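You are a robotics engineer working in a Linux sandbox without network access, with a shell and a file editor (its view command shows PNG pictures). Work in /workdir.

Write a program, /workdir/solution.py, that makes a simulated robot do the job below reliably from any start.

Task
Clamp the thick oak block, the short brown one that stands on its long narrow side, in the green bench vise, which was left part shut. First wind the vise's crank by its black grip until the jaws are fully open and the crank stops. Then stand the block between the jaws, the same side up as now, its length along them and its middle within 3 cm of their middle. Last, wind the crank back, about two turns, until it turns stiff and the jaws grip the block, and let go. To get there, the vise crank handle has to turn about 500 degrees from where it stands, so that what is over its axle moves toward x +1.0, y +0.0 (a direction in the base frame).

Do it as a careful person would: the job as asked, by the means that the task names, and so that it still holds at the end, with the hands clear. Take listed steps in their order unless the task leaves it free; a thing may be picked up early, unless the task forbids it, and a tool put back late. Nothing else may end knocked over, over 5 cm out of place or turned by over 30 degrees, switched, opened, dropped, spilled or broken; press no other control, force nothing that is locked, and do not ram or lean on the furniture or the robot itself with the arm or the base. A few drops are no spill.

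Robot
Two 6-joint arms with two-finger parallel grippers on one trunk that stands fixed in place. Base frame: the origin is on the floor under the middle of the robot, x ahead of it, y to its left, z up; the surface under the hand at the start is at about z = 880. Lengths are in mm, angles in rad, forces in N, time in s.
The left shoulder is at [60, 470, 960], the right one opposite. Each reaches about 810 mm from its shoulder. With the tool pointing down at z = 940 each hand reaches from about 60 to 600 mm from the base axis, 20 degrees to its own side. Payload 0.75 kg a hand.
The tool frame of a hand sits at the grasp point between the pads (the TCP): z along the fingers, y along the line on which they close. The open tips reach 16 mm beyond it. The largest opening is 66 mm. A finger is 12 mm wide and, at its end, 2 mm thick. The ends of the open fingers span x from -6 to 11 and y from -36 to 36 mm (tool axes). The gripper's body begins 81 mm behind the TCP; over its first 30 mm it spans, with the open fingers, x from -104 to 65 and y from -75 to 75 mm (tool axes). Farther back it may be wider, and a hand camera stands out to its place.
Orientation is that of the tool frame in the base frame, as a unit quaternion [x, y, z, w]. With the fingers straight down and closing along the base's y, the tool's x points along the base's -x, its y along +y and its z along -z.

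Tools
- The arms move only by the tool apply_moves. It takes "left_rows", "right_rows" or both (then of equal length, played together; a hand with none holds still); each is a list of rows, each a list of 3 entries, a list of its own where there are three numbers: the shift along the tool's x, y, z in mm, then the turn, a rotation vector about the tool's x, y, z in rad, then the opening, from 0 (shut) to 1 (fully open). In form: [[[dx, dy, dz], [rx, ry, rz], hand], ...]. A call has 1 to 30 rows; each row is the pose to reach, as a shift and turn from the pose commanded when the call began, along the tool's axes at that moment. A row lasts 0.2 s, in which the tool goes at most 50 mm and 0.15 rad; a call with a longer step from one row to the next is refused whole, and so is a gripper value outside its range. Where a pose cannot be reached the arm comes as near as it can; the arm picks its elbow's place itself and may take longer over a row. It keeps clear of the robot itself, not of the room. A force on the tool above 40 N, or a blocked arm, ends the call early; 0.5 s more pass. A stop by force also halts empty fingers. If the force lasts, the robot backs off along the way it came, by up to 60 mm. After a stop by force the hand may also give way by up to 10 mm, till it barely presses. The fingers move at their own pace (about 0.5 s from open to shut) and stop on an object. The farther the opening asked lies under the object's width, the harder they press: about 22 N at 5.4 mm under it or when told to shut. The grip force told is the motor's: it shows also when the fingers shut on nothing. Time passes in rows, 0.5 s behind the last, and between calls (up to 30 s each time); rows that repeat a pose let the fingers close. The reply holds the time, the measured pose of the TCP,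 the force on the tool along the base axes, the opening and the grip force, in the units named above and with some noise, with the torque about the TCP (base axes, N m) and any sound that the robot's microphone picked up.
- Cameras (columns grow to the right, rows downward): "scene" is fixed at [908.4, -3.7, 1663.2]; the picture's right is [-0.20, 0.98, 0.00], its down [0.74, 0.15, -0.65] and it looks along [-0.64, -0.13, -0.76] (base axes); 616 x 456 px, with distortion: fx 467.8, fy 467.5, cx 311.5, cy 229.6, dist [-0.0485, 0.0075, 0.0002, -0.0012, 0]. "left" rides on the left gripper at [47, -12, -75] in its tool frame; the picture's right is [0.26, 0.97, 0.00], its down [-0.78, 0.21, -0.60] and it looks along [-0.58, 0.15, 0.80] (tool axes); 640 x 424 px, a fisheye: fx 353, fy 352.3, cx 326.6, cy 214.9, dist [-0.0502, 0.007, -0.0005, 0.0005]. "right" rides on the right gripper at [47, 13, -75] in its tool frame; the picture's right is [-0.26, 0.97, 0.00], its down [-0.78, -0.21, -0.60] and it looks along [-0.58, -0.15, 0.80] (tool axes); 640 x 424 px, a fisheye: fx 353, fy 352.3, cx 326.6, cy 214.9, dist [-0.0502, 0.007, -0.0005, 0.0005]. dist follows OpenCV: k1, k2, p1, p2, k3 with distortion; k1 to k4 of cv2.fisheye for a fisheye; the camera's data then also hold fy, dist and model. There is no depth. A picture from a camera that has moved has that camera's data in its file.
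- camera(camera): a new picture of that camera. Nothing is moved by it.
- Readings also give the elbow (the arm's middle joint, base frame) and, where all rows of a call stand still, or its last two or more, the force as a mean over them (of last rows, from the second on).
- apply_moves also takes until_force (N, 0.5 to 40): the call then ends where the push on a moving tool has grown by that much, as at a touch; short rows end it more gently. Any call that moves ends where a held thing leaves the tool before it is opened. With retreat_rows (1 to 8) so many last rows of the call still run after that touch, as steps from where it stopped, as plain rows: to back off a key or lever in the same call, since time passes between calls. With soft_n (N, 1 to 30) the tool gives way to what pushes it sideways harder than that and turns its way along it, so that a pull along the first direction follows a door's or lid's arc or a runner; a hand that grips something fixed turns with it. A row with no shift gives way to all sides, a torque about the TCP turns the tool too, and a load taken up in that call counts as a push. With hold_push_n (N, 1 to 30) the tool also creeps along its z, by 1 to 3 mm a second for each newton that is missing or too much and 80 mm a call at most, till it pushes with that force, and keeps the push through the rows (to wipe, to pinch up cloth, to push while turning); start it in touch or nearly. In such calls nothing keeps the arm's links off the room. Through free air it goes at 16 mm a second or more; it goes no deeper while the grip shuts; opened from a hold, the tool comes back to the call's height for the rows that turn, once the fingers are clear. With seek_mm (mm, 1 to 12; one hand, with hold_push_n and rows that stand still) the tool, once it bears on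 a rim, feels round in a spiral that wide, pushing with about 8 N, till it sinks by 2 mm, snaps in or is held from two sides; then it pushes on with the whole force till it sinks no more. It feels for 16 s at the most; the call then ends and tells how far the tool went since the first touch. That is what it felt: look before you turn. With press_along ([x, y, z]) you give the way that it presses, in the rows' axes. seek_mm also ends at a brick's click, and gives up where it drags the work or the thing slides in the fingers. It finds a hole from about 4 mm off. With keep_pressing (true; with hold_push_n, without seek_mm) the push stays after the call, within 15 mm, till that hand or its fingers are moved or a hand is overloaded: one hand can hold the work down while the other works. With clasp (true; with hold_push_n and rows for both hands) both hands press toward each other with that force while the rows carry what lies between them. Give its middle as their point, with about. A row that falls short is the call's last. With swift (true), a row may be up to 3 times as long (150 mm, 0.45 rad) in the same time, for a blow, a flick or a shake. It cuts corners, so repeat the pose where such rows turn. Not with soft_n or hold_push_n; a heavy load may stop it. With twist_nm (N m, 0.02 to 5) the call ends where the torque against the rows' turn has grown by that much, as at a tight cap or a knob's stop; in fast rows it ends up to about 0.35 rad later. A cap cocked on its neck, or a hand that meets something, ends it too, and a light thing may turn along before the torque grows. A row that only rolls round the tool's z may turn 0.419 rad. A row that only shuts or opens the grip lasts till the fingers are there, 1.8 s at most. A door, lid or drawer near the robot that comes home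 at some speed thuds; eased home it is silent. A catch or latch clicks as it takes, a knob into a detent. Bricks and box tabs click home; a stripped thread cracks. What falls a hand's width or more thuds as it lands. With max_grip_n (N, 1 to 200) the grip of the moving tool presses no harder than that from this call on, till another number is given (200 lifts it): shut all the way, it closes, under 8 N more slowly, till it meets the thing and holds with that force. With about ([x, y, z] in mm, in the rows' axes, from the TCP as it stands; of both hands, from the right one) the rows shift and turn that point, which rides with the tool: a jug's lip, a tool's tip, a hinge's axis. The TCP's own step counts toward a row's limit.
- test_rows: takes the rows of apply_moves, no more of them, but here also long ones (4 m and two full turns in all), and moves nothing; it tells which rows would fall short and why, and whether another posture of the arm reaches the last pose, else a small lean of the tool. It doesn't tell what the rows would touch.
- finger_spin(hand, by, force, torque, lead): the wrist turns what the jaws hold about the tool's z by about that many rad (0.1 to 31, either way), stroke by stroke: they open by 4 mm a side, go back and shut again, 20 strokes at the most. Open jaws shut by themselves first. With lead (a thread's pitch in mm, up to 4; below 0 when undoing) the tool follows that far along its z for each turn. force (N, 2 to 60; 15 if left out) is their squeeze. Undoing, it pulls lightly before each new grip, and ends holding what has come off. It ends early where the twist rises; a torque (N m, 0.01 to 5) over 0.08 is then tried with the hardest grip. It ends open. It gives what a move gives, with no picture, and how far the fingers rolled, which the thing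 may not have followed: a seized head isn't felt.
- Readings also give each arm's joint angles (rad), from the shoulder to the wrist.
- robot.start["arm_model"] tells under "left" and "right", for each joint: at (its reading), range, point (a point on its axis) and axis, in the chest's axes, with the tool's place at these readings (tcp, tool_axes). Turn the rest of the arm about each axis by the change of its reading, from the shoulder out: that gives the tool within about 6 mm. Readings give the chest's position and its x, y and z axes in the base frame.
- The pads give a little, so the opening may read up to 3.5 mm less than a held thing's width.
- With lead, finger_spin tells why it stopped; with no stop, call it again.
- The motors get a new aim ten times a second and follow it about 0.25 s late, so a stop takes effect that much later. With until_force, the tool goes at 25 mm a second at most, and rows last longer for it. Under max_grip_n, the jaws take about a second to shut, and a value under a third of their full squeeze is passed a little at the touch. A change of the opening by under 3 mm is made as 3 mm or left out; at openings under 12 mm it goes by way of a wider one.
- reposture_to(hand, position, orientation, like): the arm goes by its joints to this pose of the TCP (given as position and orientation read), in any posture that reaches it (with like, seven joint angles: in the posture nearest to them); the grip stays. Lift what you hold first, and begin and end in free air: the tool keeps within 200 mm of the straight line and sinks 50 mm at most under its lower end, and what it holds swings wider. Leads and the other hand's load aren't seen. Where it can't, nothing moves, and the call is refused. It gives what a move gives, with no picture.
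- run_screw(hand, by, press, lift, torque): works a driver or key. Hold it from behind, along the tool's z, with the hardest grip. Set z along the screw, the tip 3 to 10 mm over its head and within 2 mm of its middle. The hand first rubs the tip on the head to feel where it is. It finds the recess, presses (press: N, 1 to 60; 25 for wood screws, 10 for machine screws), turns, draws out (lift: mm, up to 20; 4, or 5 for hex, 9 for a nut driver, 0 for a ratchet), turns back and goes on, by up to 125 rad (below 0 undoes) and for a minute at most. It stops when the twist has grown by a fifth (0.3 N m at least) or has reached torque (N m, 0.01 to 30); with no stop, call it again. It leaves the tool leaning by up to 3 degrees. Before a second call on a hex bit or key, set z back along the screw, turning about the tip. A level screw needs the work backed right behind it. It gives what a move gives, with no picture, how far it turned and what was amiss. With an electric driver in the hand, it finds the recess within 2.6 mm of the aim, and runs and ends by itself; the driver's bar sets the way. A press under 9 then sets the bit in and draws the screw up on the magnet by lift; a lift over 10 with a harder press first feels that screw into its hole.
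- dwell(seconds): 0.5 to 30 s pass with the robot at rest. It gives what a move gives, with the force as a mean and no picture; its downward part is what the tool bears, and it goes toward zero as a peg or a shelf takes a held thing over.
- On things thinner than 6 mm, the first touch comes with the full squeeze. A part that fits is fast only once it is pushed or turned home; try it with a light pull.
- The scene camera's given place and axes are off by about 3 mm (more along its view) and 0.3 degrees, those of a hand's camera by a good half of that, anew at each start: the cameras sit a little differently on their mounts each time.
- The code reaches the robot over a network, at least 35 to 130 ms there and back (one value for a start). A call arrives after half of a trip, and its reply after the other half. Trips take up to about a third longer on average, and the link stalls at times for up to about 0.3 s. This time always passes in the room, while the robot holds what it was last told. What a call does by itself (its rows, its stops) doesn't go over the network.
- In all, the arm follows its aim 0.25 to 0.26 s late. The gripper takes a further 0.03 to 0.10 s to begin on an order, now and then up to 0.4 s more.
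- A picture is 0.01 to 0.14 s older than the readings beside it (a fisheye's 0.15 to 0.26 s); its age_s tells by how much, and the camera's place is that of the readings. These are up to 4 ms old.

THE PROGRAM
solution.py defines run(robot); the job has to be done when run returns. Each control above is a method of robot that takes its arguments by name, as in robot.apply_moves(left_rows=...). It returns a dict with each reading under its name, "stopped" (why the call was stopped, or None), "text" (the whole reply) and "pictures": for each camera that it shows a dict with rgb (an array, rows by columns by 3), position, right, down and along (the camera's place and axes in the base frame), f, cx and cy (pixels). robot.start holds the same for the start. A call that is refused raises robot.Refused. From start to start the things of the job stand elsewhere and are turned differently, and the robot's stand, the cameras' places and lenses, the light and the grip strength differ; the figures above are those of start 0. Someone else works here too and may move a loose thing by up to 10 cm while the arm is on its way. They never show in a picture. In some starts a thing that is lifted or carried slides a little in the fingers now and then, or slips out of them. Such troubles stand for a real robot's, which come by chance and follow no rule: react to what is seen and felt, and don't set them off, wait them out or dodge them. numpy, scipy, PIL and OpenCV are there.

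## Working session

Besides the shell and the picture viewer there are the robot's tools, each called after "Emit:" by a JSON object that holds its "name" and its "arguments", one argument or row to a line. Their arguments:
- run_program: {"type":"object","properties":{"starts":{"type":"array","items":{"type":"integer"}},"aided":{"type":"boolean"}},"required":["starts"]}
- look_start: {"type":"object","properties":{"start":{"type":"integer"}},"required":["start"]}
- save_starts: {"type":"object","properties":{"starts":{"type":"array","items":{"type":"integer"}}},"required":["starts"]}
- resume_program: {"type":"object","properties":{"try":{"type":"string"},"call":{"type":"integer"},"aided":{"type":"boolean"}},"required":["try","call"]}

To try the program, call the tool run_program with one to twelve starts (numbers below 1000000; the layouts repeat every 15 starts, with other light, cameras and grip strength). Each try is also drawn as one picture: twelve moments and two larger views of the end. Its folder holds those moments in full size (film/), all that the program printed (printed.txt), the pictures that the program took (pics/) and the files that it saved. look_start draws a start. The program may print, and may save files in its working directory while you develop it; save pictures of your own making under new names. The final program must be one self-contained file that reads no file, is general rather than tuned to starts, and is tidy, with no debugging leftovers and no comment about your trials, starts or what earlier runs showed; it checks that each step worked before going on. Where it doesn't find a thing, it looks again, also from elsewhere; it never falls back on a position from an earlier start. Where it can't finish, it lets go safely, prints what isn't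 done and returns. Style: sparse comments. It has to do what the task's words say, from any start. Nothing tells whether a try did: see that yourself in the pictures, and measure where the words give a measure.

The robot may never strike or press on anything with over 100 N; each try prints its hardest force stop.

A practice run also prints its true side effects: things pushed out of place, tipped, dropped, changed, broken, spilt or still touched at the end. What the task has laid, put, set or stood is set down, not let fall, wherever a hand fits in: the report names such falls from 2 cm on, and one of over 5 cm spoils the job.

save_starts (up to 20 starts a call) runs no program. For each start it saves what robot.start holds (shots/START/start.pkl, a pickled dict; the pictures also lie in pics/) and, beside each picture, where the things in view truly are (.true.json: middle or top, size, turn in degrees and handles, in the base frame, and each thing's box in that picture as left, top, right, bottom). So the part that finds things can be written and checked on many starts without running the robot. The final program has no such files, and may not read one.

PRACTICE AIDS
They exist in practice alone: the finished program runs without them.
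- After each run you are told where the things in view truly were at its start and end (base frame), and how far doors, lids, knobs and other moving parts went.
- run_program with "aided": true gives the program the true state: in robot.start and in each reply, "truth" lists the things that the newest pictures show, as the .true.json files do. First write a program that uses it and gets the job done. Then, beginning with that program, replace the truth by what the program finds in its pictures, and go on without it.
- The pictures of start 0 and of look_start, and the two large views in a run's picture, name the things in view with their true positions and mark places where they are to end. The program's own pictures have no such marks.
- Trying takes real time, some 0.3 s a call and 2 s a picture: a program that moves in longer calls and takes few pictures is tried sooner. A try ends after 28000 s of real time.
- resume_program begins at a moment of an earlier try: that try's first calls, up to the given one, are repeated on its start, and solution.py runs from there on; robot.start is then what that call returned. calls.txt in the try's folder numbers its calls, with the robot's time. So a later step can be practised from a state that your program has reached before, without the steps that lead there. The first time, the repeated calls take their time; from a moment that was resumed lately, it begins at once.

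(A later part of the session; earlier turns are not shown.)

```bash
cd /workdir/dev; ls; wc -l p*.py dbg.py; cat build.sh; cat p0_head.py p1_shape.py
```

```text
a.txt
b.txt
build.sh
c.txt
cal.py
col.py
common.py
dbg.py
dims.pkl
dv.py
e1.py
e2.py
ed.py
kin.py
lg.sh
mont.py
mot.py
o000_left.jpg
o000_right.jpg
o000_scene.jpg
p0_head.py
p1_shape.py
p2_view.py
p3_find.py
p4_arm.py
p5_crank.py
p6_block.py
p8_job.py
rect.py
t1.py
t10.py
t11.py
t12.py
t13.py
t14.py
t15.py
t16.py
t17.py
t18.py
t19.py
t2.py
t20.py
t21.py
t22.py
t23.py
t24.py
t25.py
t26.py
t3.py
t4.py
t5.py
t6.py
t7.py
t8.py
t9.py
x1.py
x2.py
x3.py
x4.py
x5.py
x6.py
   62 p0_head.py
  137 p1_shape.py
  217 p2_view.py
   77 p3_find.py
  273 p4_arm.py
  223 p5_crank.py
  267 p6_block.py
  146 p8_job.py
   69 dbg.py
 1471 total
#!/bin/bash
cd /workdir/dev
if [ "$1" = final ]; then cat p[0-9]_*.py | grep -v '# DBG$' > ../solution.py
else cat p[0-9]_*.py dbg.py $1 > ../solution.py; fi
python3 -m py_compile ../solution.py && wc -l ../solution.py; rm -rf ../__pycache__
"""Open the bench vise by its crank, stand the oak block between the jaws and clamp it."""
from collections import namedtuple
from itertools import chain, groupby, islice, product

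import cv2
import numpy as np
from scipy.spatial.transform import Rotation

BENCH = 880.0
EYE = np.eye(3)
UP = EYE[2]
rad = np.radians


def rot(v):
    return cv2.Rodrigues(np.asarray(v, float))[0]


def rotvec(m):
    return Rotation.from_matrix(m).as_rotvec()


def norm(v):
    return np.linalg.norm(v, axis=-1)


def unit(v):
    return v / np.maximum(norm(v), 1e-9)[..., None]


def grid(xs, ys, z=0.0):
    return np.array([(x, y, z) for x in xs for y in ys], float)


class Pose:
    def __init__(self, p, R=EYE):
        self.p, self.R = np.array(p, float), np.array(R, float)

    def __call__(self, x):
        return np.asarray(x, float) @ self.R.T + self.p

    def __mul__(self, other):
        return Pose(self(other.p), self.R @ other.R)

    def inv(self):
        return Pose(-self.p @ self.R, self.R.T)

    def shifted(self, d):
        return Pose(self.p + d, self.R)

    def gap(self, other):
        return norm(self.p - other.p), norm(rotvec(self.R.T @ other.R))

    @property
    def yaw(self):
        return np.arctan2(self.R[1, 0] - self.R[0, 1], self.R[0, 0] + self.R[1, 1])


def upright(x, y, z, yaw):
    return Pose([x, y, z], rot(UP * yaw))


# ---------------------------------------------------------------- shapes

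OTHER, GREEN, BLACK, OAK = range(4)
Box = namedtuple("Box", "lo hi r kind link", defaults=(0,))
Rod = namedtuple("Rod", "a b r kind link", defaults=(0,))

# Vise frame: on the bench under the middle of the open jaws, x toward the crank, z up.
# The crank's angle counts from the open stop, where the grip stands over the axle.
LEAD = 6.0 / (2 * np.pi)
AXLE_Z, CRANK_R, GRIP_X = 60.0, 80.0, 185.0
SLIDE_Z, JAW_Z = 80.0, 135.0
BLOCK = np.array([140.0, 38.0, 85.0])


def slab(x0, x1, half, z0, z1, r=0, kind=OTHER, link=0):
    return Box(np.array([x0, -half, z0], float), np.array([x1, half, z1], float), r, kind, link)


BENCH_SHAPE = [slab(-1500, 95, 1500, -45, 0)]
IN_JAWS = [slab(-22, 16, BLOCK[0] / 2, SLIDE_Z, SLIDE_Z + BLOCK[2])]


def crank_point(angle, x=GRIP_X, r=CRANK_R):
    return np.array([x - LEAD * angle, r * np.sin(angle), AXLE_Z + r * np.cos(angle)])


def vise_shape(angle):
    """Base, body, anvil, fixed jaw, slide, moving jaw, spindle, crank bar and grip."""
    dx = -LEAD * angle
    return [
        slab(-161, 10, 75.5, 0, 13, 3, GREEN), slab(-153, -27, 40, 13, 84, 5, GREEN),
        slab(-149.5, -81, 34.7, 85, 98.5),
        slab(-70, -29.5, 60, 86, 134.5, 6, GREEN), slab(-29.7, -25.3, 59.7, 104.5, 134),
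        slab(-27, 35, 20, 41, 79),
        slab(25.3 + dx, 29.7 + dx, 59.7, 104.5, 134, 0, OTHER, 1), slab(29 + dx, 65 + dx, 60, 86, 134.5, 6, GREEN, 1),
        slab(35 + dx, 87.5 + dx, 28, 30, 89, 8, GREEN, 1),
        Rod(crank_point(angle, 85.5, 0), crank_point(angle, 168.8, 0), 13, OTHER, 1),
        Rod(crank_point(angle, 158.2, -60), crank_point(angle, 158.2, 88), 5, OTHER, 2),
        Rod(crank_point(angle, 159), crank_point(angle, 204), 10, BLACK, 2),
    ]


def block_shape(_=0.0):
    return [Box(-BLOCK / 2, BLOCK / 2, 0, OAK)]


def cast(parts, eye, rays):
    """Distance at which each ray enters each part (inf where it misses)."""
    out = np.full((len(parts), len(rays)), np.inf)
    rays = np.where(np.abs(rays) < 1e-9, 1e-9, rays)
    for i, part in enumerate(parts):
        if isinstance(part, Box):
            t0, t1 = (part.lo + 0.2 * part.r - eye) / rays, (part.hi - 0.2 * part.r - eye) / rays
            near, far = np.minimum(t0, t1).max(1), np.maximum(t0, t1).min(1)
        else:
            axis, o = unit(part.b - part.a), eye - part.a
            along = rays @ axis + 1e-12
            d, e = rays - np.outer(along, axis), o - (o @ axis) * axis
            a, b = (d * d).sum(1) + 1e-12, d @ e
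            disc = b * b - a * (e @ e - part.r ** 2)
            root = np.sqrt(np.maximum(disc, 0))
            t0, t1 = -(o @ axis) / along, (norm(part.b - part.a) - o @ axis) / along
            near = np.maximum((-b - root) / a, np.minimum(t0, t1))
            far = np.where(disc > 0, np.minimum((-b + root) / a, np.maximum(t0, t1)), -np.inf)
        hit = (near < far) & (far > 0)
        out[i, hit] = near[hit]
    return out


def contours(part, eye, pitch):
    """Yields points, tangents and outward normals of a part's edges, and whether they bound it."""
    def run(a, b):
        n = int(np.clip(norm(unit(b - eye) - unit(a - eye)) / pitch, 1, 40))
        return a + np.outer((np.arange(n) + 0.5) / n, b - a), np.tile(unit(b - a), (n, 1))

    if isinstance(part, Rod):
        P, T = run(part.a, part.b)
        axis, side = T[0], unit(np.cross(T[0], part.a - eye))
        if norm(np.cross(axis, part.a - eye)) > 1.5 * part.r:
            for s in (side, -side):
                yield P + part.r * s, T, np.tile(s, (len(P), 1)), True
        for centre, face in ((part.a, -axis), (part.b, axis)):
            n = int(np.clip(6.3 * part.r / (pitch * norm(centre - eye)), 6, 48))
            w = np.arange(n)[:, None] * 2 * np.pi / n
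            N = np.cos(w) * side + np.sin(w) * np.cross(axis, side)
            P = centre + part.r * N
            away = (((eye - P) * N).sum(1) < 0) == ((eye - centre) @ face > 0)
            yield P[away], np.cross(axis, N)[away], unit(N + face)[away], True
        return
    lo, hi = part.lo + part.r, part.hi - part.r
    for k in range(3):
        i, j = (k + 1) % 3, (k + 2) % 3
        for si, sj in ((-1, -1), (-1, 1), (1, -1), (1, 1)):
            a = lo.copy()
            a[i], a[j] = (hi if si > 0 else lo)[i], (hi if sj > 0 else lo)[j]
            faces = int((eye - a)[i] * si > part.r) + int((eye - a)[j] * sj > part.r)
            if faces == 1 or (faces == 2 and part.r == 0):
                P, T = run(a, a + EYE[k] * (hi - lo)[k])
                n = unit(np.cross(EYE[k], a - eye))
                n *= np.sign(n[i] * si + n[j] * sj) or 1
                yield P + part.r * n, T, np.tile(n, (len(P), 1)), faces == 1


Outline = namedtuple("Outline", "P T N kind link part piece")


def outline(parts, pose, view, blockers=(), spacing=5.0):
    """The edge points of a shape that a camera sees, in the shape's frame."""
    eye = pose.inv()(view.pose.p)
    found = [(P, T, N, np.full(len(P), i), np.full(len(P), bounds))
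             for i, part in enumerate(parts) for P, T, N, bounds in contours(part, eye, spacing / view.f[0])]
    P, T, N, own, bounds = map(np.concatenate, zip(*found))
    piece = np.repeat(np.arange(len(found)), [len(item[0]) for item in found])
    reach, index = norm(P - eye), np.arange(len(P))
    rays = unit(P + N * np.maximum(0.6, 1.5 * reach / view.f[0])[:, None] - eye)
    hits, direct = cast(parts, eye, rays), cast(parts, eye, unit(P - N * 0.6 - eye))
    hits[own, index] = direct[own, index] = np.inf
    keep = (direct.min(0) > reach - 1) & (hits.min(0) > reach - 6)
    for shape, place in blockers:
        keep &= cast(shape, place.inv()(view.pose.p), rays @ (place.R.T @ pose.R).T).min(0) > reach
    kinds = np.array([part.kind for part in parts])
    behind = np.where(np.isfinite(hits.min(0)), kinds[hits.argmin(0)], -1)
    keep &= ~((behind == GREEN) & (kinds[own] == GREEN))
    flip = bounds & (behind == GREEN) & (kinds[own] == OTHER)
    kind = np.where(flip, GREEN, np.where(bounds, kinds[own], OTHER))
    N = np.where(flip[:, None], -N, N)
    link = np.array([part.link for part in parts])[own]
    return Outline(*(a[keep] for a in (P, T, N, kind, link, own, piece)))


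def cover(edge, evidence):
    """Evidence summed so that every edge counts alike and no strong one stands in for a missing one."""
    member = edge.piece[:, None] == np.unique(edge.piece)
    member = member[:, member.sum(0) > 1]
    return (np.minimum(evidence @ (member / member.sum(0)), 0.5) - 0.2).sum(-1)
```

```bash
cd /workdir/dev; cat p2_view.py p3_find.py
```

```text
# ---------------------------------------------------------------- pictures

# Where the open fingers stand in the left hand's picture, as angles from its axis.
FINGERS = ([(-.295, -.3), (-.295, -.2), (-.6, .52), (-.65, .62), (-1, .62), (-1, -.23), (-.76, -.21)],
           [(.32, -.15), (.77, .15), (1, .15), (1, .62), (.35, .62), (.27, -.065)])
BINS = 16


def ramp(x, lo, hi):
    return np.clip((x - lo) / (hi - lo), 0, 1)


def sample(image, xy):
    flat = xy.reshape(len(xy), -1, 2).astype(np.float32)
    return cv2.remap(image, flat, None, cv2.INTER_LINEAR).reshape(xy.shape[:-1] + image.shape[2:])


class View:
    def __init__(self, picture, camera):
        self.camera, self.rgb = camera, picture["rgb"]
        axes = np.array([picture["right"], picture["down"], picture["along"]], float).T
        self.pose = Pose(picture["position"], Rotation.from_matrix(axes).as_matrix())
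        self.f = np.array([picture["f"], picture.get("fy", picture["f"])])
        self.c = np.array([picture["cx"], picture["cy"]])
        self.dist = np.pad(np.array(picture.get("dist", []), float), (0, 5))
        self.fisheye = picture.get("model") == "fisheye"

        image = cv2.GaussianBlur(self.rgb.astype(np.float32), (0, 0), 0.9)
        self.tone = 20 * np.sqrt(image + 12)
        r, g, b = np.moveaxis(np.log(cv2.GaussianBlur(image, (0, 0), 0.8) + 8), 2, 0)
        green = ramp(g - r, 0.04, 0.16) * ramp(g - b, -0.25, -0.12) * ramp(g - b, 0.45, 0.3)
        black = ramp(image.mean(2), 160, 70)
        wood = ramp(r - g, 0.02, 0.08) * ramp(r - b, 0.08, 0.2) * ramp(r, 3.3, 3.8)
        self.colour = np.dstack([np.ones_like(r), green, black, wood]).astype(np.float32)

        free = np.ones(r.shape, np.uint8)
        if camera != "scene":
            mirror = np.array([1 if camera == "left" else -1, 1])
            for finger in FINGERS:
                cv2.fillPoly(free, [(np.array(finger) * mirror * self.f + self.c).astype(np.int32)], 0)
            rows, cols = np.indices(r.shape)
            free[np.hypot((cols - self.c[0]) / self.f[0], (rows - self.c[1]) / self.f[1]) > 1.02] = 0
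        self.free = cv2.erode(free, np.ones((7, 7)), borderValue=0).astype(np.float32)
        self.maps = {}

    def project(self, X):
        x, y, z = np.moveaxis(self.pose.inv()(X), -1, 0)
        k = self.dist
        if self.fisheye:
            r = np.hypot(x, y) + 1e-9
            t = np.arctan2(r, z)
            s = t * (1 + t * t * (k[0] + t * t * (k[1] + t * t * k[2]))) / r
            return np.stack([x * s, y * s], -1) * self.f + self.c
        z = np.maximum(z, 1.0)
        a, b = x / z, y / z
        q = np.minimum(a * a + b * b, 2.0)
        s = 1 + q * (k[0] + q * (k[1] + q * k[4]))
        return np.stack([a * s + 2 * k[2] * a * b + k[3] * (q + 2 * a * a),
                         b * s + k[2] * (q + 2 * b * b) + 2 * k[3] * a * b], -1) * self.f + self.c

    def lookup(self, image, xy, *lead):
        col = np.clip(xy[..., 0] + 0.5, 0, image.shape[-1] - 1).astype(int)
        row = np.clip(xy[..., 1] + 0.5, 0, image.shape[-2] - 1).astype(int)
        return image[(*lead, row, col)]

    def normals(self, edge, pose):
        xy = self.project(pose(edge.P))
        t = unit(self.project(pose(edge.P + 0.2 * edge.T)) - xy)
        n = np.stack([-t[:, 1], t[:, 0]], -1)
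        out = self.project(pose(edge.P + 0.2 * edge.N)) - xy
        return xy, n * np.where((n * out).sum(1) < 0, -1, 1)[:, None]

    @staticmethod
    def evidence(across, along, inside, outside, kind):
        """How much a colour step looks like the edge of a thing of this kind."""
        step = across / (across + 5.0) * across ** 2 / (across ** 2 + 2 * along ** 2 + 1e-3)
        trust = np.choose(kind, [0.55, 1.0, 1.0, 1.0])
        return step * trust * inside * (1 - np.choose(kind, [0.0, 1.0, 0.4, 0.0]) * outside)

    def edge_maps(self, slack):
        """Edge evidence by kind and direction, spread by slack pixels."""
        if slack not in self.maps:
            gx, gy = (cv2.Sobel(self.tone, -1, *d) / 8 for d in ((1, 0), (0, 1)))
            xx, xy, yy = (cv2.blur((a * b).sum(2), (2, 2)) for a, b in ((gx, gx), (gx, gy), (gy, gy)))
            maps = np.zeros((4, BINS) + xx.shape, np.float32)
            disc = cv2.getStructuringElement(cv2.MORPH_ELLIPSE, (slack + 1, slack + 1))
            for k in range(BINS):
                c, s = float(np.cos(k * 2 * np.pi / BINS)), float(np.sin(k * 2 * np.pi / BINS))
                across = np.maximum(c * c * xx + 2 * c * s * xy + s * s * yy, 0)
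                across, along = np.sqrt(across), np.sqrt(np.maximum(xx + yy - across, 0))
                inside, outside = (np.roll(self.colour, (round(d * s), round(d * c)), (0, 1)) for d in (3, -3))
                for kind in range(4):
                    e = self.evidence(across, along, inside[..., kind], outside[..., kind], kind)
                    e = cv2.GaussianBlur(cv2.dilate(e.astype(np.float32), disc), (0, 0), slack / 2)
                    maps[kind, k] = np.where(self.free, e, 0.18)
            self.maps[slack] = maps
        return self.maps[slack]

    def rough(self, edge, pose, points, slack):
        """Evidence at each point of many placings (rows of points) of one outline."""
        n = self.normals(edge, pose)[1]
        bins = np.round(np.arctan2(n[:, 1], n[:, 0]) * BINS / (2 * np.pi)).astype(int) % BINS
        return self.lookup(self.edge_maps(slack), self.project(points), edge.kind, bins)

    def profiles(self, xy, n, kind, span):
        """Edge peaks along each normal: their offsets and their evidence."""
        s = np.arange(-span - 3, span + 4.0)
        line = xy[:, None] + s[:, None] * n[:, None]
        t = np.stack([-n[:, 1], n[:, 0]], -1)[:, None] * 1.5
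        left, mid, right = (sample(self.tone, line + d * t) for d in (-1, 0, 1))
        mean = (left + mid + right) / 3
        g = norm(mean[:, 2:] - mean[:, :-2]) / 2
        before, across, after = g[:, 1:-3], g[:, 2:-2], g[:, 3:-1]
        along = norm(right - left)[:, 3:-3] / 3
        colour = sample(self.colour, line)[np.arange(len(xy)), :, kind]
        e = self.evidence(across, along, colour[:, :-6], colour[:, 6:], kind[:, None])
        e *= (across >= before) & (across > after) & (sample(self.free, line)[:, 3:-3] > 0.9)
        fine = 0.5 * (before - after) / np.minimum(before - 2 * across + after, -1e-6)
        return s[3:-3] + np.clip(fine, -0.5, 0.5), e


# ---------------------------------------------------------------- fitting shapes to pictures

Fit = namedtuple("Fit", "pose angle score match cover count spread")


def freedoms(pose, shift=(0, 0, 0), tilt=(0, 0, 0), about=None, crank=0.0):
    """Standard deviations (mm, degrees; the pose's axes) as columns of turn, shift and crank angle."""
    lever = np.zeros(3) if about is None else pose.p - about
    cols = [np.r_[0, 0, 0, axis * s, 0] for axis, s in zip(pose.R.T, shift) if s]
    cols += [np.r_[axis, np.cross(axis, lever), 0] * rad(s) for axis, s in zip(pose.R.T, tilt) if s]
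    cols += [np.r_[np.zeros(6), rad(crank)]] if crank else []
    return np.array(cols).T


def varied(pose, angle, step):
    return Pose(pose.p + step[3:6], rot(step[:3]) @ pose.R), angle + step[6]


def crank_rates(edge):
    swing = np.cross([-1.0, 0, 0], edge.P - UP * AXLE_Z) * (edge.link == 2)[:, None]
    return swing - np.outer(edge.link > 0, EYE[0]) * LEAD


def refine(view, shape, pose0, angle0, S, x, blockers=(), widths=(7, 4, 2.5, 1.5, 1.0)):
    """Draws a shape's outline onto the picture's edges, holding it to its prior (pose0, angle0, S)."""
    x, info = x.copy(), np.eye(len(x))
    for width in widths:
        pose, angle = varied(pose0, angle0, S @ x)
        edge = outline(shape(angle), pose, view, blockers)
        xy, n = view.normals(edge, pose)
        seen = view.lookup(view.free, xy) > 0
        if seen.sum() < 12:
            return Fit(pose, angle, -1.0, 0.0, 0.0, 0, S)
        edge, xy, n = Outline(*(a[seen] for a in edge)), xy[seen], n[seen]
        offsets, e = view.profiles(xy, n, edge.kind, int(3 * width + 2))
        X = pose(edge.P)
        G = np.stack([((view.project(X + 0.1 * d) - xy) * n).sum(1) * 10 for d in EYE], 1)
        J = np.column_stack([np.cross(X - pose.p, G), G, (crank_rates(edge) @ pose.R.T * G).sum(1)]) @ S
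        dx = np.zeros_like(x)
        for _ in range(5):
            w = e ** 2 * np.exp(-0.5 * ((offsets - (J @ dx)[:, None]) / width) ** 2)
            total = w.sum(1)
            aim = (w * offsets).sum(1) / (total + 1e-9)
            weight = total / (total + 0.08) * 0.3 / width ** 2
            info = np.eye(len(x)) + J.T @ (J * weight[:, None])
            dx = np.linalg.solve(info, J.T @ (weight * aim) - x)
        x += dx
    match = (e * np.exp(-0.5 * ((offsets - (J @ dx)[:, None]) / 1.3) ** 2)).max(1)
    spread = S @ np.linalg.cholesky(np.linalg.inv(info))
    score = (match - 0.12).sum() - 0.5 * x @ x
    return Fit(*varied(pose0, angle0, S @ x), score, match.mean(), cover(edge, match), len(match), spread)


def search(view, shape, pose, angle, S, blockers=(), draws=4000, keep=5):
    """Best fit of a shape near a guess: random placings are scored, the best ones refined."""
    edge = outline(shape(angle), pose, view, blockers, spacing=9.0)
    if len(edge.P) < 6:
        return Fit(pose, angle, -1.0, 0.0, 0.0, 0, S)
    rng = np.random.default_rng(0)
    rates = crank_rates(edge)

    def scores(xs, slack):
        steps = xs @ S.T
        local = edge.P + steps[:, 6, None, None] * rates
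        turns = Rotation.from_rotvec(steps[:, :3]).as_matrix() @ pose.R
        points = local @ turns.transpose(0, 2, 1) + (pose.p + steps[:, 3:6])[:, None]
        return (view.rough(edge, pose, points, slack) - 0.18).sum(1) - 0.25 * (xs * xs).sum(1)

    slack = 4 if view.camera == "scene" else 8
    xs = rng.normal(size=(draws, S.shape[1]))
    xs = xs[np.argsort(-scores(xs, slack))[:24]]
    for scale in (0.35, 0.2, 0.12):
        tries = xs[:, None] + scale * rng.normal(size=(len(xs), 50, len(xs[0]))) * (np.arange(50) > 0)[:, None]
        got = scores(tries.reshape(-1, len(xs[0])), slack).reshape(len(xs), 50)
        xs, best = tries[np.arange(len(xs)), got.argmax(1)], got.max(1)
    starts, marks = [np.zeros(S.shape[1])], []
    for x in xs[np.argsort(-best)]:
        mark = view.project(varied(pose, angle, S @ x)[0](edge.P))
        if len(marks) < keep and all(norm(mark - m).mean() > slack for m in marks):
            marks.append(mark)
            starts.append(x)
    return max((refine(view, shape, pose, angle, S, x, blockers) for x in starts), key=lambda fit: fit.score)


def crank_support(view, pose, angle):
    """Edge evidence for the crank's bar and grip at this angle."""
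    parts = vise_shape(angle)
    edge = outline(parts[-2:], pose, view, [(parts[:-2] + BENCH_SHAPE, pose)])
    xy, n = view.normals(edge, pose)
    use = view.lookup(view.free, xy) > 0
    if use.sum() < 8:
        return 0.0
    offsets, e = view.profiles(xy[use], n[use], np.full(use.sum(), OTHER), 5)
    return ((e * np.exp(-0.5 * (offsets / 2.0) ** 2)).max(1) - 0.12).sum()


BLOCK_POINTS = np.vstack([grid(np.linspace(-70, 70, 8), (-19, 19), z) for z in (-42.5, -14, 14, 42.5)])


def best_places(view, shape, angle, centre, offsets, yaws):
    """For each yaw, the best of the given offsets of an upright shape."""
    places = []
    for yaw in yaws:
        pose = upright(*centre(yaw), yaw)
        edge = outline(shape(angle), pose, view, spacing=7.0)
        edge = Outline(*(a[edge.link < 2] for a in edge))
        got = view.rough(edge, pose, pose(edge.P) + offsets[:, None], 4 if view.camera == "scene" else 8)
        got = cover(edge, got) if shape is block_shape else (got - 0.18).sum(1)
        places.append((got.max(), pose.shifted(offsets[got.argmax()])))
    return places


def spaced(places, count, apart, turn=0.3):
    kept = []
    for _, pose in sorted(places, key=lambda place: -place[0]):
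        if all(pose.gap(other)[0] > apart or pose.gap(other)[1] > turn for other in kept):
            kept.append(pose)
            if len(kept) == count:
                break
    return kept


def loose(view, pose, shift, yaw, crank=0.0):
    """Freedoms of an upright thing on the bench, with the camera's own error added."""
    own = freedoms(pose, (shift, shift, 0), (0, 0, yaw), crank=crank)
    error = (2.5, 0.3) if view.camera == "scene" else (6.0, 3.0)
    return merged(own, freedoms(pose, [error[0]] * 3, [error[1]] * 3, view.pose.p))


def merged(*sets):
    axes, sizes, _ = np.linalg.svd(np.hstack(sets), full_matrices=False)
    return (axes * sizes)[:, sizes > 1e-7]


def find_vise(view, angle, blockers):
    """The vise anywhere in a picture."""
    spots = grid(range(100, 1000, 20), range(-900, 900, 20), BENCH + 60)
    body = spots[:, None] + grid(range(-60, 61, 20), range(-60, 61, 20))
    green = view.lookup(view.colour[..., GREEN] * view.free, view.project(body)).mean(1)
    offsets = grid(range(-54, 55, 6), range(-54, 55, 6))
    places = []
    for spot in spaced([(g, Pose(p)) for g, p in zip(green, spots) if g > 0.12], 3, 130):
        def centre(yaw):
            return spot.p + [55 * np.cos(yaw), 55 * np.sin(yaw), -60]
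        places += best_places(view, vise_shape, angle, centre, offsets, rad(np.arange(0, 360, 9)))
    fits = [search(view, vise_shape, pose, angle, loose(view, pose, 8, 5), blockers, 500, 2)
            for pose in spaced(places, 5, 25)]
    return max(fits, key=lambda fit: fit.score, default=None)


def woodiness(view, pose, blockers):
    """The share of the block's visible part that has the colour of wood."""
    points = pose(0.8 * BLOCK_POINTS)
    xy, rays = view.project(points), unit(points - view.pose.p)
    seen = view.lookup(view.free, xy) > 0
    for shape, at in blockers:
        seen &= cast(shape, at.inv()(view.pose.p), rays @ at.R).min(0) > norm(points - view.pose.p)
    return np.mean(view.lookup(view.colour[..., OAK], xy[seen]) > 0.5) if seen.any() else 0.0


def find_block(view, vise, blockers):
    """Fits of the block standing anywhere on the bench."""
    tiles = grid(range(200, 950, 90), range(-810, 811, 90), BENCH + BLOCK[2] / 2)
    offsets = grid(range(-45, 45, 5), range(-45, 45, 5))
    wood = view.lookup(view.colour[..., OAK] * view.free, view.project(tiles[:, None] + offsets)).mean(1)
    places = []
    for tile in tiles[(wood > 0.1) & (vise.inv()(tiles)[:, 0] < 140) & (norm(tiles - vise.p) < 700)]:
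        places += best_places(view, block_shape, 0.0, lambda _: tile, offsets, rad(np.arange(0, 180, 10)))
    fits = [search(view, block_shape, pose, 0.0, loose(view, pose, 6, 5), blockers, 300, 1)
            for pose in spaced(places, 30, 20)]
    return [fit for fit in fits if fit.count > 20 and woodiness(view, fit.pose, blockers) > 0.65]
```

```bash
cd /workdir/dev; cat p4_arm.py p5_crank.py
```

```text
# ---------------------------------------------------------------- arms

class Unfinished(Exception):
    pass


ORIGIN = Pose([0, 0, 0])
WRIST = np.array([0, 0, -200.0])
TRUNK = [slab(-245, 180, 605, 700, 835), Rod(np.array([-205.0, 0, 835]), np.array([-205.0, 0, 1600]), 40, OTHER)], ORIGIN
HAND_BODY = [slab(-104, -25, 30, -135, -81), slab(-30, 30, 75, -135, -65), slab(25, 68, 35, -95, -62),
             slab(-24, 24, 50, -65, -25), slab(-12, 14, 34, -25, 16)]
HAND_POINTS = np.vstack([grid((-6, 11), (-36, 36), 16), grid((-25, 22), (-55, 55), -40), grid((-60,), (-30, 30), -135)]
                        + [grid((-28, 28), (-75, 0, 75), z) for z in (-65, -100)]
                        + [grid((65,), (-35, 0, 35), z) for z in (-62, -95)]
                        + [grid((-104,), (-30, 0, 30), z) for z in (-85, -120)]
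                        + [grid((-35, 35), (-35, 35), z) for z in (-160, -215)])
SHOULDER, ELBOW = np.eye(6)[1:3]


def distance(points, things):
    """Least distance of the points from a list of (shape, pose)."""
    least = np.inf
    for shape, pose in things:
        local = pose.inv()(points)
        for part in shape:
            if isinstance(part, Box):
                over = np.maximum(part.lo - local, local - part.hi)
                d = norm(np.maximum(over, 0)) + np.minimum(over.max(1), 0)
            else:
                span = part.b - part.a
                share = np.clip((local - part.a) @ span / (span @ span), 0, 1)
                d = norm(local - part.a - np.outer(share, span)) - part.r
            least = min(least, d.min())
    return least


def swing(a, b, axis):
    return np.arctan2(cross(a, b) @ axis, a @ b - (a @ axis) * (b @ axis))


def cross(a, b):
    return np.array([a[1] * b[2] - a[2] * b[1], a[2] * b[0] - a[0] * b[2], a[0] * b[1] - a[1] * b[0]])


def wrap(angle):
    return (angle + np.pi) % (2 * np.pi) - np.pi


def leaning(tilt):
    """Tool axes with the fingers down and leaning toward +x."""
    return rot([0, np.pi - rad(tilt), 0])


def line(start, goal, step):
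    turn = rotvec(start.R.T @ goal.R)
    n = max(1, int(np.ceil(max(norm(goal.p - start.p) / step, norm(turn) / 0.13))))
    return [Pose(start.p + (goal.p - start.p) * i / n, start.R @ rot(turn * i / n)) for i in range(1, n + 1)]


def joined(stops, step):
    return [pose for a, b in zip(stops, stops[1:]) for pose in line(a, b, step)]


def legs(stops, step=0.025):
    """Postures evenly spaced between the given ones."""
    return [q for a, b in zip(stops, stops[1:]) for q in np.linspace(a, b, int(np.abs(b - a).max() / step) + 2)[1:]]


class Arm:
    JOINTS = [0, 1, 3, 4, 5, 6]

    def __init__(self, robot, side):
        self.robot, self.side = robot, side
        model = robot.start["arm_model"][side]
        chest = Pose(robot.start["chest position"], np.array(robot.start["chest axes"]).T)
        self.limits = np.array(model["range"])[self.JOINTS]
        self.points = chest(np.array(model["point"])[self.JOINTS])
        self.axes = unit(np.array(model["axis"])[self.JOINTS] @ chest.R.T)
        self.tool = chest * Pose(model["tcp"], Rotation.from_matrix(np.array(model["tool_axes"]).T).as_matrix())
        self.tool, self.points, self.axes = self.chain(-np.array(model["at"])[self.JOINTS])
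        self.shoulder = self.points[1]
        self.read(robot.start)
        self.aim, self.opening = self.pose, 1.0
        self.mount = self.pose.inv() * View(robot.start["pictures"][side], side).pose

    def chain(self, q):
        frame, points, axes = ORIGIN, [], []
        for point, axis, angle in zip(self.points, self.axes, q):
            points.append(frame(point))
            axes.append(frame.R @ axis)
            turn = rot(axis * angle)
            frame = frame * Pose(point - turn @ point, turn)
        return frame * self.tool, np.array(points), np.array(axes)

    def at(self, q):
        return self.chain(q)[0]

    def solve(self, pose, bend=1):
        """Joint angles for a pose, elbow up and the wrist bent to the given side; stretched if out of reach."""
        a, (_, shoulder, elbow, _, wrist, _) = self.axes, self.points
        turn = pose.R @ self.tool.R.T
        target = pose.p + turn @ (wrist - self.tool.p) - shoulder
        upper, lower = elbow - shoulder, wrist - elbow
        cosine = (target @ target - upper @ upper - lower @ lower) / (2 * norm(upper) * norm(lower))
        q0 = swing(cross(a[1], UP), target, a[0])
        q2 = np.arccos(np.clip(cosine, -1, 1)) - swing(upper, lower, a[2])
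        q1 = swing(upper + rot(a[2] * q2) @ lower, rot(-a[0] * q0) @ target, a[1])
        rest = (rot(a[0] * q0) @ rot(a[1] * q1) @ rot(a[2] * q2)).T @ turn
        q4 = bend * np.arccos(np.clip(a[3] @ rest @ a[5] * np.sign(a[3] @ a[5]), -1, 1))
        q3 = swing(rot(a[4] * q4) @ a[5], rest @ a[5], a[3])
        q5 = swing(a[4], (rot(a[3] * q3) @ rot(a[4] * q4)).T @ rest @ a[4], a[5])
        return np.array([q0, q1, q2, q3, q4, q5])

    def near(self, pose):
        """Joint angles for a pose in the arm's present kind of posture."""
        return self.q + wrap(self.solve(pose, 1 if self.q[4] > 0 else -1) - self.q)

    def drawn_in(self, pose, elbow):
        """The pose, shifted toward the shoulder until the elbow is bent this much."""
        inward = unit((self.shoulder - pose(WRIST)) * [1, 1, 0])
        options = (pose.shifted(d * inward) for d in range(0, 150, 2))
        return next((option for option in options if self.solve(option)[2] >= elbow), pose)

    def ease(self, q):
        """Margin (rad) of a posture from joint limits, a straight elbow and a straight wrist."""
        return min((q - self.limits[:, 0]).min(), (self.limits[:, 1] - q).min(), 0.6 * (q[2] - 0.22), abs(q[4]) - 0.2)

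    def ease_along(self, poses, bend=1):
        postures = [self.solve(pose, bend) for pose in poses]
        least = min(map(self.ease, postures))
        return least if least < 0 or np.abs(np.diff(postures, axis=0)).max(initial=0) < 0.7 else -1.0

    def room(self, q, things):
        """Distance of the hand and forearm from the things and from the robot itself."""
        pose, points, _ = self.chain(q)
        forearm = points[2] + np.outer([0, 0.25, 0.5, 0.75], points[4] - points[2])
        hand = pose(HAND_POINTS)
        return min(distance(np.vstack([hand, forearm - 35 * UP, forearm + 35 * UP]), [TRUNK, *things]),
                   distance(hand, [(self.links(pose, points)[:2], ORIGIN)]))

    def links(self, pose, points):
        ends = [self.shoulder - 130 * UP, self.shoulder, points[2], points[4], pose([0, 0, -120])]
        return [Rod(a, b, r, OTHER) for a, b, r in zip(ends, ends[1:], (55, 45, 40, 40))]

    def solids(self, q=None):
        pose, points, _ = self.chain(self.q if q is None else q)
        return [(self.links(pose, points), ORIGIN), (HAND_BODY, pose)]

    def read(self, reply):
        name = self.side + "_"
        self.pose = Pose(reply[name + "position"], Rotation.from_quat(reply[name + "orientation"]).as_matrix())
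        self.q = np.array(reply[name + "joint angles"])[self.JOINTS]
        self.force = np.array(reply[name + "ft_force"])
        self.width = reply[name + "width"]

    def play(self, poses, opening=None):
        """Runs through the poses, one a row. False if a stop cut that short."""
        if opening is not None:
            self.opening = opening
        poses = joined([self.aim, *poses], 48.0)
        for i in range(0, len(poses), 30):
            part, back = poses[i:i + 30], self.aim.inv()
            rows = [[(back * pose).p.tolist(), rotvec((back * pose).R).tolist(), self.opening] for pose in part]
            reply = self.robot.apply_moves(**{self.side + "_rows": rows})
            self.read(reply)
            self.aim = self.pose if reply["stopped"] else part[-1]
            DBG_REPLY(self, reply)  # DBG
            if reply["stopped"]:
                return False
        return True

    def through(self, goals, step=30.0, opening=None):
        return self.play(joined([self.aim, *goals], step) + goals[-1:], opening)

    def follow(self, postures, step=45.0):
        poses, marks = [self.at(q) for q in postures], [self.aim]
        for pose, after in zip(poses, poses[1:]):
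            if marks[-1].gap(after)[0] > 0.9 * step or marks[-1].gap(after)[1] > 0.125:
                marks.append(pose)
        return self.through(marks[1:] + poses[-1:], step)

    def fingers(self, opening):
        return any(self.play([self.aim] * 4, opening) for _ in range(3))

    def reach(self, goal, within=2.0, step=20.0, straight=True, stops=0):
        """Brings the reading to the goal. The command leads by what each soft, sticking joint needs."""
        end, before, extra = self.near(goal), None, np.zeros(6)
        for _ in range(7 + stops):
            off, turn = self.pose.gap(goal)
            if off < within and turn < 0.01 * within:
                break
            now = self.near(self.pose)
            if before is not None:
                stuck = (np.abs(now - before) < 0.3 * np.abs(end - before)) & ((end - now) * (end - before) > 0)
                extra = np.clip(2 * extra + end - now, -0.008, 0.008) * stuck
            path = [self.near(pose) for pose in line(self.pose, goal, 10.0)] if straight else legs([now, end], 0.01)
            path = np.array(path) + self.near(self.aim) - now + extra
            path[:, 2] = np.maximum(path[:, 2], 0.28)
            lead, before = self.at(path[-1]).p - goal.p, now
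            if norm(lead) > 70 or lead[2] < -25:
                break
            if not self.follow(path, step):
                stops, before = stops - 1, None
                if stops < 0:
                    return False
        if self.pose.gap(goal)[0] > within: LOG("  reach off", self.side, self.pose.p - goal.p, "lead", self.aim.p - self.pose.p)  # DBG
        return self.pose.gap(goal)[0] < within + 4

    def fold(self, elbow):
        """Bends a stretched elbow and lifts the hand a little.

        Drawing straight in would add the friction of shoulder and elbow up to a stop by force,
        so the hand rises by the shoulder alone and comes down by the elbow alone.
        """
        start, by = self.near(self.aim), max(elbow - self.q[2], 0)
        top = start - (by / 2 + 0.09) * SHOULDER
        path = legs([start, top - 0.035 * (SHOULDER + ELBOW), top, top + by * ELBOW], 0.01)
        wrists = [self.at(q)(WRIST) - self.at(start)(WRIST) for q in path]
        return self.follow([self.near(self.aim.shifted(shift)) for shift in wrists], 15.0)

    def route(self, end, things):
        """Postures from here to the given one that keep clear of the things; None if none are found."""
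        def clear(path, rate):
            return all(self.room(q, things) > min(40.0, ends[0] + rate * norm(q - start), ends[1] + rate * norm(q - end))
                       for q in path[::3])

        def lifted(q, height):
            return [self.solve(self.drawn_in(self.at(q).shifted(height * UP), 0.5), np.sign(q[4]))] if height else []

        start, rng = self.q, np.random.default_rng(0)
        ends = self.room(start, things) - 8, self.room(end, things) - 8
        options = [[]] + [lifted(start, a) + lifted(end, b)
                          for h in (60, 120, 200) for a, b in ((h, 0), (0, h), (h, h))]
        middle = (start + end) / 2 + [0, -0.3, -0.2, 0, 0, 0]
        options += [[middle + rng.normal(size=6) * (0.1 + i / 250)] for i in range(150)]
        options += [lifted(start, 100) + stops + lifted(end, 100) for stops in options[10::2]]
        for rate, stops in product((60, 25), options):
            if all(self.ease(q) > 0 for q in stops) and clear(legs([start, *stops, end]), rate):
                return legs([start, *stops, end])
        return None

    def reposture(self, q):
        pose = self.at(q)
        try:
            reply = self.robot.reposture_to(hand=self.side, position=pose.p.tolist(), like=np.insert(q, 2, 0).tolist(),
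                                            orientation=Rotation.from_matrix(pose.R).as_quat().tolist())
        except self.robot.Refused:
            LOG("reposture refused", q, self.q)  # DBG
            return False
        self.read(reply)
        self.aim = self.pose if reply["stopped"] else pose
        LOG("reposture", q, self.q, reply["stopped"])  # DBG
        return not reply["stopped"]

    def travel(self, end, things):
        """Goes to a posture through free air, by the joints where the wrist is straight. True on arrival."""
        for _ in range(4):
            path = None if end is None or self.ease(end) < 0 else self.route(end, things)
            if path is None:
                LOG(self.side, "NO ROUTE", self.q, end)  # DBG
                return False
            parts = [(straight, list(part)) for straight, part in groupby(path, key=lambda q: abs(q[4]) < 0.2)]
            went = all(self.reposture(part[-1]) if straight else self.follow(part) for straight, part in parts)
            if went and np.abs(self.q - end).max() < 0.3:
                return True
            LOG(self.side, "NOT THERE", self.q, end)  # DBG
            if went:
                return self.reposture(end)
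            if self.q[2] > 1.3:
                break
        return False


# ---------------------------------------------------------------- the crank

STEP = rad(15)
TILTS = (20, 30, 40, 50, 60, 70, 80)
ROLLS = np.arange(-8, 9) * STEP
BACK = 27.0


def on_grip(angle, tilt, roll, back=0.0):
    """The tool on the crank's grip, or backed off along its fingers, in the vise's frame."""
    axes = rot([roll, 0, 0]) @ rot(UP * np.pi) @ leaning(tilt)
    return Pose(crank_point(angle) + axes[:, 2] * (np.array([0, 3, 3]) - back), axes)


class Drift:
    """Maps true poses to readings, or back: the joints' errors shift the wrist and turn the hand about it."""

    def __init__(self, before=ORIGIN, after=ORIGIN):
        self.turn, self.shift = after.R @ before.R.T, after(WRIST) - before(WRIST)

    def __call__(self, pose):
        axes = self.turn @ pose.R
        return Pose(pose(WRIST) + self.shift - axes @ WRIST, axes)


class Crank:
    """Winds in strokes: the grip is fixed to its bar, so the hand rolls with it and then takes hold anew."""

    def __init__(self, job):
        self.job, self.stance = job, None
        self.to_reading = self.to_truth = Drift()
        self.arm = min(job.arms, key=lambda arm: norm(arm.shoulder - job.vise([400, 0, 0])))
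        self.surveys = {bend: self.survey(bend) for bend in (1, -1)}
        worst = {bend: min(max(self.strokes(bend, a * STEP, way), default=[-9])[0] for a in range(24) for way in (1, -1))
                 for bend in self.surveys}
        self.bend = 1 if worst[1] > worst[-1] - 0.15 else -1
        LOG("crank arm", self.arm.side, worst)  # DBG

    def comfort(self, angle, pose, bend):
        """Margin and posture for a pose in the vise's frame, with the crank at this angle."""
        arm, vise = self.arm, self.job.vise
        q = arm.solve(self.to_reading(vise * pose), bend)
        if arm.ease(q) < 0:
            return -1.0, q
        bar = np.array([crank_point(angle, 158, r) for r in range(-60, 89, 15)] + [crank_point(angle, 162, 0)])
        room = min(arm.room(q, []) / 2 - 7, distance(pose(HAND_POINTS), [(BENCH_SHAPE, ORIGIN)]) - 10,
                   distance(pose(HAND_POINTS[4:]), [(vise_shape(angle)[6:-1], ORIGIN)]) - 5,
                   distance(bar, [(HAND_BODY[:-1], pose)]) - 8)
        return min(arm.ease(q), room / 50), q

    def survey(self, bend):
        """Margin and posture of holding the grip, by tilt, crank angle and roll."""
        ease = np.zeros((len(TILTS), 24, len(ROLLS)))
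        postures = np.zeros(ease.shape + (6,))
        for t, a, r in np.ndindex(ease.shape):
            ease[t, a, r], postures[t, a, r] = self.comfort(a * STEP, on_grip(a * STEP, TILTS[t], ROLLS[r]), bend)
            if ease[t, a, r] > 0:
                backed = self.comfort(a * STEP, on_grip(a * STEP, TILTS[t], ROLLS[r], BACK), bend)[0]
                ease[t, a, r] = min(ease[t, a, r], backed + 0.04)
        return ease, postures

    def strokes(self, bend, angle, way, wanted=8 * STEP):
        """Yields the merit, stance (tilt and first roll) and length of each stroke that can follow."""
        ease, postures = self.surveys[bend]
        first = int(np.round(angle / STEP))
        for t, r in np.ndindex(len(TILTS), len(ROLLS)):
            last = t, first % 24, r
            least, elbow = ease[last], 1.8
            for n in range(1, min(8, r if way > 0 else len(ROLLS) - 1 - r) + 1):
                here = t, (first + way * n) % 24, r - way * n
                least, elbow = min(least, ease[here]), min(elbow, postures[here][2])
                if least < 0.06 or np.abs(postures[here] - postures[last]).max() > 0.7:
                    break
                last, length = here, n * STEP + way * (first * STEP - angle)
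                merit = 1.5 * min(length / wanted, 1) + 3 * min(least, 0.3) + 7 * min(least, 0.16) + 0.8 * elbow
                merit -= abs(TILTS[t] - 52) / 150 + ROLLS[r] ** 4 / 60
                yield merit, (TILTS[t], ROLLS[r] + first * STEP - angle), length

    def plan(self, way, wanted, avoid, firm):
        """The best next stroke, unlike the stances to avoid. For a firm push a pad stands square to it."""
        options = []
        for merit, (tilt, roll), length in self.strokes(self.bend, self.job.angle, way, wanted):
            merit -= sum(abs(tilt - t) < 15 and abs(roll - r) < 1.5 * STEP for t, r in avoid)
            options.append((merit - 0.8 * firm * np.sin(roll + self.job.angle) ** 2, (tilt, roll), length))
        if not options:
            raise Unfinished("the hand cannot follow the crank any further")
        return max(options)[1:]

    def sight(self):
        """Finds the crank in the hand's own picture, which also tells the arm's error."""
        job, arm, view = self.job, self.arm, self.job.look(self.arm.side)

        def fitted(pose, angle, shift, tilt, crank):
            S = merged(freedoms(pose, [shift] * 3, [tilt] * 3, arm.pose.p), freedoms(pose, crank=crank))
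            return search(view, vise_shape, pose, angle, S, [(BENCH_SHAPE + IN_JAWS * job.loaded, pose)])

        expected, fits = arm.pose * self.to_truth(arm.pose).inv() * job.vise, []
        for pose, shift, least in (expected, 7, 0.46), (expected, 14, 0.43), (job.vise, 10, 0.33):
            body = fitted(pose, job.angle, shift, 3, 8).pose
            turn = max(rad(np.arange(-180, 180, 2)), key=lambda t: crank_support(view, body, job.angle + t) - 1.5 * abs(t))
            fits.append(fitted(body, job.angle + turn, 3, 1.5, 2))
            fit = max(fits, key=lambda fit: fit.score)
            DBG_SIGHT(job, arm, view, fit, crank_support(view, fit.pose, fit.angle))  # DBG
            crank = crank_support(view, fit.pose, fit.angle)
            if fit.count > 60 and crank > 6 and fit.match + min(crank, 20) / 150 > least:
                true, job.angle = job.vise * fit.pose.inv() * arm.pose, fit.angle
                self.to_reading, self.to_truth = Drift(true, arm.pose), Drift(arm.pose, true)
                return True
        return False

    def command(self, pose):
        return self.to_reading(self.job.vise * pose)

    def passable(self, path, margin=0.0):
        margins, postures = zip(*(self.comfort(self.job.angle, pose, self.bend) for pose in path))
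        return min(margins) > margin and np.abs(np.diff(postures, axis=0)).max() < 0.7

    def standoff(self, stance):
        """A pose well clear of the crank from which the hand can go straight to the grip."""
        near = on_grip(self.job.angle, *stance, BACK)
        finger, margin = -near.R[:, 2], min(self.comfort(self.job.angle, near, self.bend)[0] - 0.02, 0)
        options = (near.shifted(far * unit(way)) for far in (85, 60, 40, 25)
                   for way in (finger, finger + UP, finger + EYE[0], UP + EYE[0] / 2, UP))
        return next((pose for pose in options
                     if self.passable([near, *line(near, pose, 15.0)], margin) and self.passable([pose, pose], 0.12)), near)

    def leave(self):
        if self.stance is not None:
            stance, self.stance = self.stance, None
            self.arm.fingers(1.0)
            for pose in on_grip(self.job.angle, *stance, BACK), self.standoff(stance):
                self.arm.reach(self.command(pose), 8, stops=1)

    def approach(self, stance):
        """Brings the open hand up to the grip and makes sure of where the grip is."""
        job, arm, before = self.job, self.arm, self.job.angle
        path = [on_grip(job.angle, *s, BACK) for s in np.linspace(self.stance or stance, stance, 16)]
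        if self.stance is not None and self.passable(path):
            went = arm.through([self.command(pose) for pose in path], 15.0)
        else:
            self.leave()
            there = arm.travel(arm.solve(self.command(self.standoff(stance)), self.bend), job.obstacles(arm))
            if not there or not self.sight() or abs(job.angle - before) > STEP:
                return False
            went = arm.reach(self.command(on_grip(job.angle, *stance, BACK)), 5)
        if went:
            self.stance = stance
        elif self.stance is not None:
            self.stance = min((self.stance, stance), key=lambda s: arm.pose.gap(self.command(on_grip(before, *s)))[1])
        return went and self.sight() and abs(job.angle - before) < 2 * STEP

    def take(self, stance):
        if self.approach(stance) and self.arm.reach(self.command(on_grip(self.job.angle, *stance)), 2.5, 12.0):
            LOG("  take", np.degrees(self.job.angle), stance[0], np.degrees(stance[1]), "off", self.arm.pose.p - self.command(on_grip(self.job.angle, *stance)).p, self.arm.q)  # DBG
            if self.arm.fingers(0.0) and 13 < self.arm.width < 25:
                return True
        LOG("  TAKE FAILED", stance, self.arm.width)  # DBG
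        self.leave()
        return False

    def hand(self):
        return self.job.vise.inv() * self.to_truth(self.arm.pose)

    def stroke(self, way, length, firm):
        """Turns the held crank and lets go. A firm stroke feels its way; True if the crank then stands."""
        job, arm, first, held = self.job, self.arm, self.job.angle, self.hand()

        def turned(by):
            turn = rot([-way * by, 0, 0])
            return self.command(Pose(UP * AXLE_Z - turn @ UP * AXLE_Z - [way * by * LEAD, 0, 0], turn) * held)

        def ahead(by):
            return unit(turned(by + 0.01).p - turned(by).p)

        sent, done, lift, miss, stands = 0.0, 0.0, 0.0, np.zeros(3), False
        while (done if firm else sent) < length and not stands and arm.width > 12:
            start, sent = sent, sent + rad(3) if firm else min(sent + rad(20), length)
            if firm:
                near = min(sent, done + rad(6))
                poses = line(arm.aim, turned(near).shifted(miss + ahead(done) * CRANK_R * (sent - near)), 10.0)
            else:
                rows = max(5, int(np.abs(arm.near(turned(sent)) - arm.near(turned(start))).max() / 0.08))
                poses = [turned(by).shifted(miss + lift * UP) for by in np.linspace(start, sent, rows + 1)[1:]]
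            went = arm.play(poses + poses[-1:])
            step = wrap(way * swing(held.p - UP * AXLE_Z, self.hand().p - UP * AXLE_Z, -EYE[0]) - done)
            done += step
            miss = 0.7 * (arm.pose.p - turned(done).p)
            lift = 0.0 if firm else np.clip(lift + 0.8 * (turned(sent).p - turned(done).p)[2], -8, 32)
            LOG("    sent %.0f done %.1f lead %.1f" % tuple(np.degrees([first + way * sent, first + way * done, sent - done])), "push %.0f F %.0f" % (-arm.force @ ahead(done), norm(arm.force)), arm.force, arm.width, arm.pose.p - arm.aim.p, lift, miss, DBG_TRUE("vise crank handle", "now"))  # DBG
            stiff = firm and step < rad(1.5) and norm(arm.force) > 33
            stands = not went or stiff or sent - done > rad(28)
        job.angle = first + way * done
        self.stance = self.stance[0], self.stance[1] - way * done
        arm.play(line(arm.aim, turned(done).shifted(miss + lift / 2 * UP), 10.0))
        arm.fingers(1.0)
        return stands

    def wind(self, way, due, doubt):
        """Winds until the crank stands against the hand: at the angle due, or twice within doubt short of it."""
        job, avoid, stood = self.job, [], np.inf
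        for _ in range(45):
            left = way * (due - job.angle)
            if left < -np.pi / 2 or len(avoid) > 7:
                break
            firm = left < rad(50)
            wanted = max(left, 0) + rad(25) if firm else min(left - rad(25), 8 * STEP)
            stance, length = self.plan(way, wanted, avoid, firm)
            if not self.take(stance):
                avoid.append(stance)
            elif not self.stroke(way, length if firm else min(length, wanted), firm):
                avoid = []
            else:
                self.arm.reach(self.command(on_grip(job.angle, *self.stance, BACK)), 6)
                self.sight()
                left, again = way * (due - job.angle), abs(job.angle - stood) < rad(3)
                if firm and left < (doubt if again else 0):
                    self.leave()
                    return True
                avoid, stood = (avoid if again else []) + [stance], job.angle
        self.leave()
        return False
```

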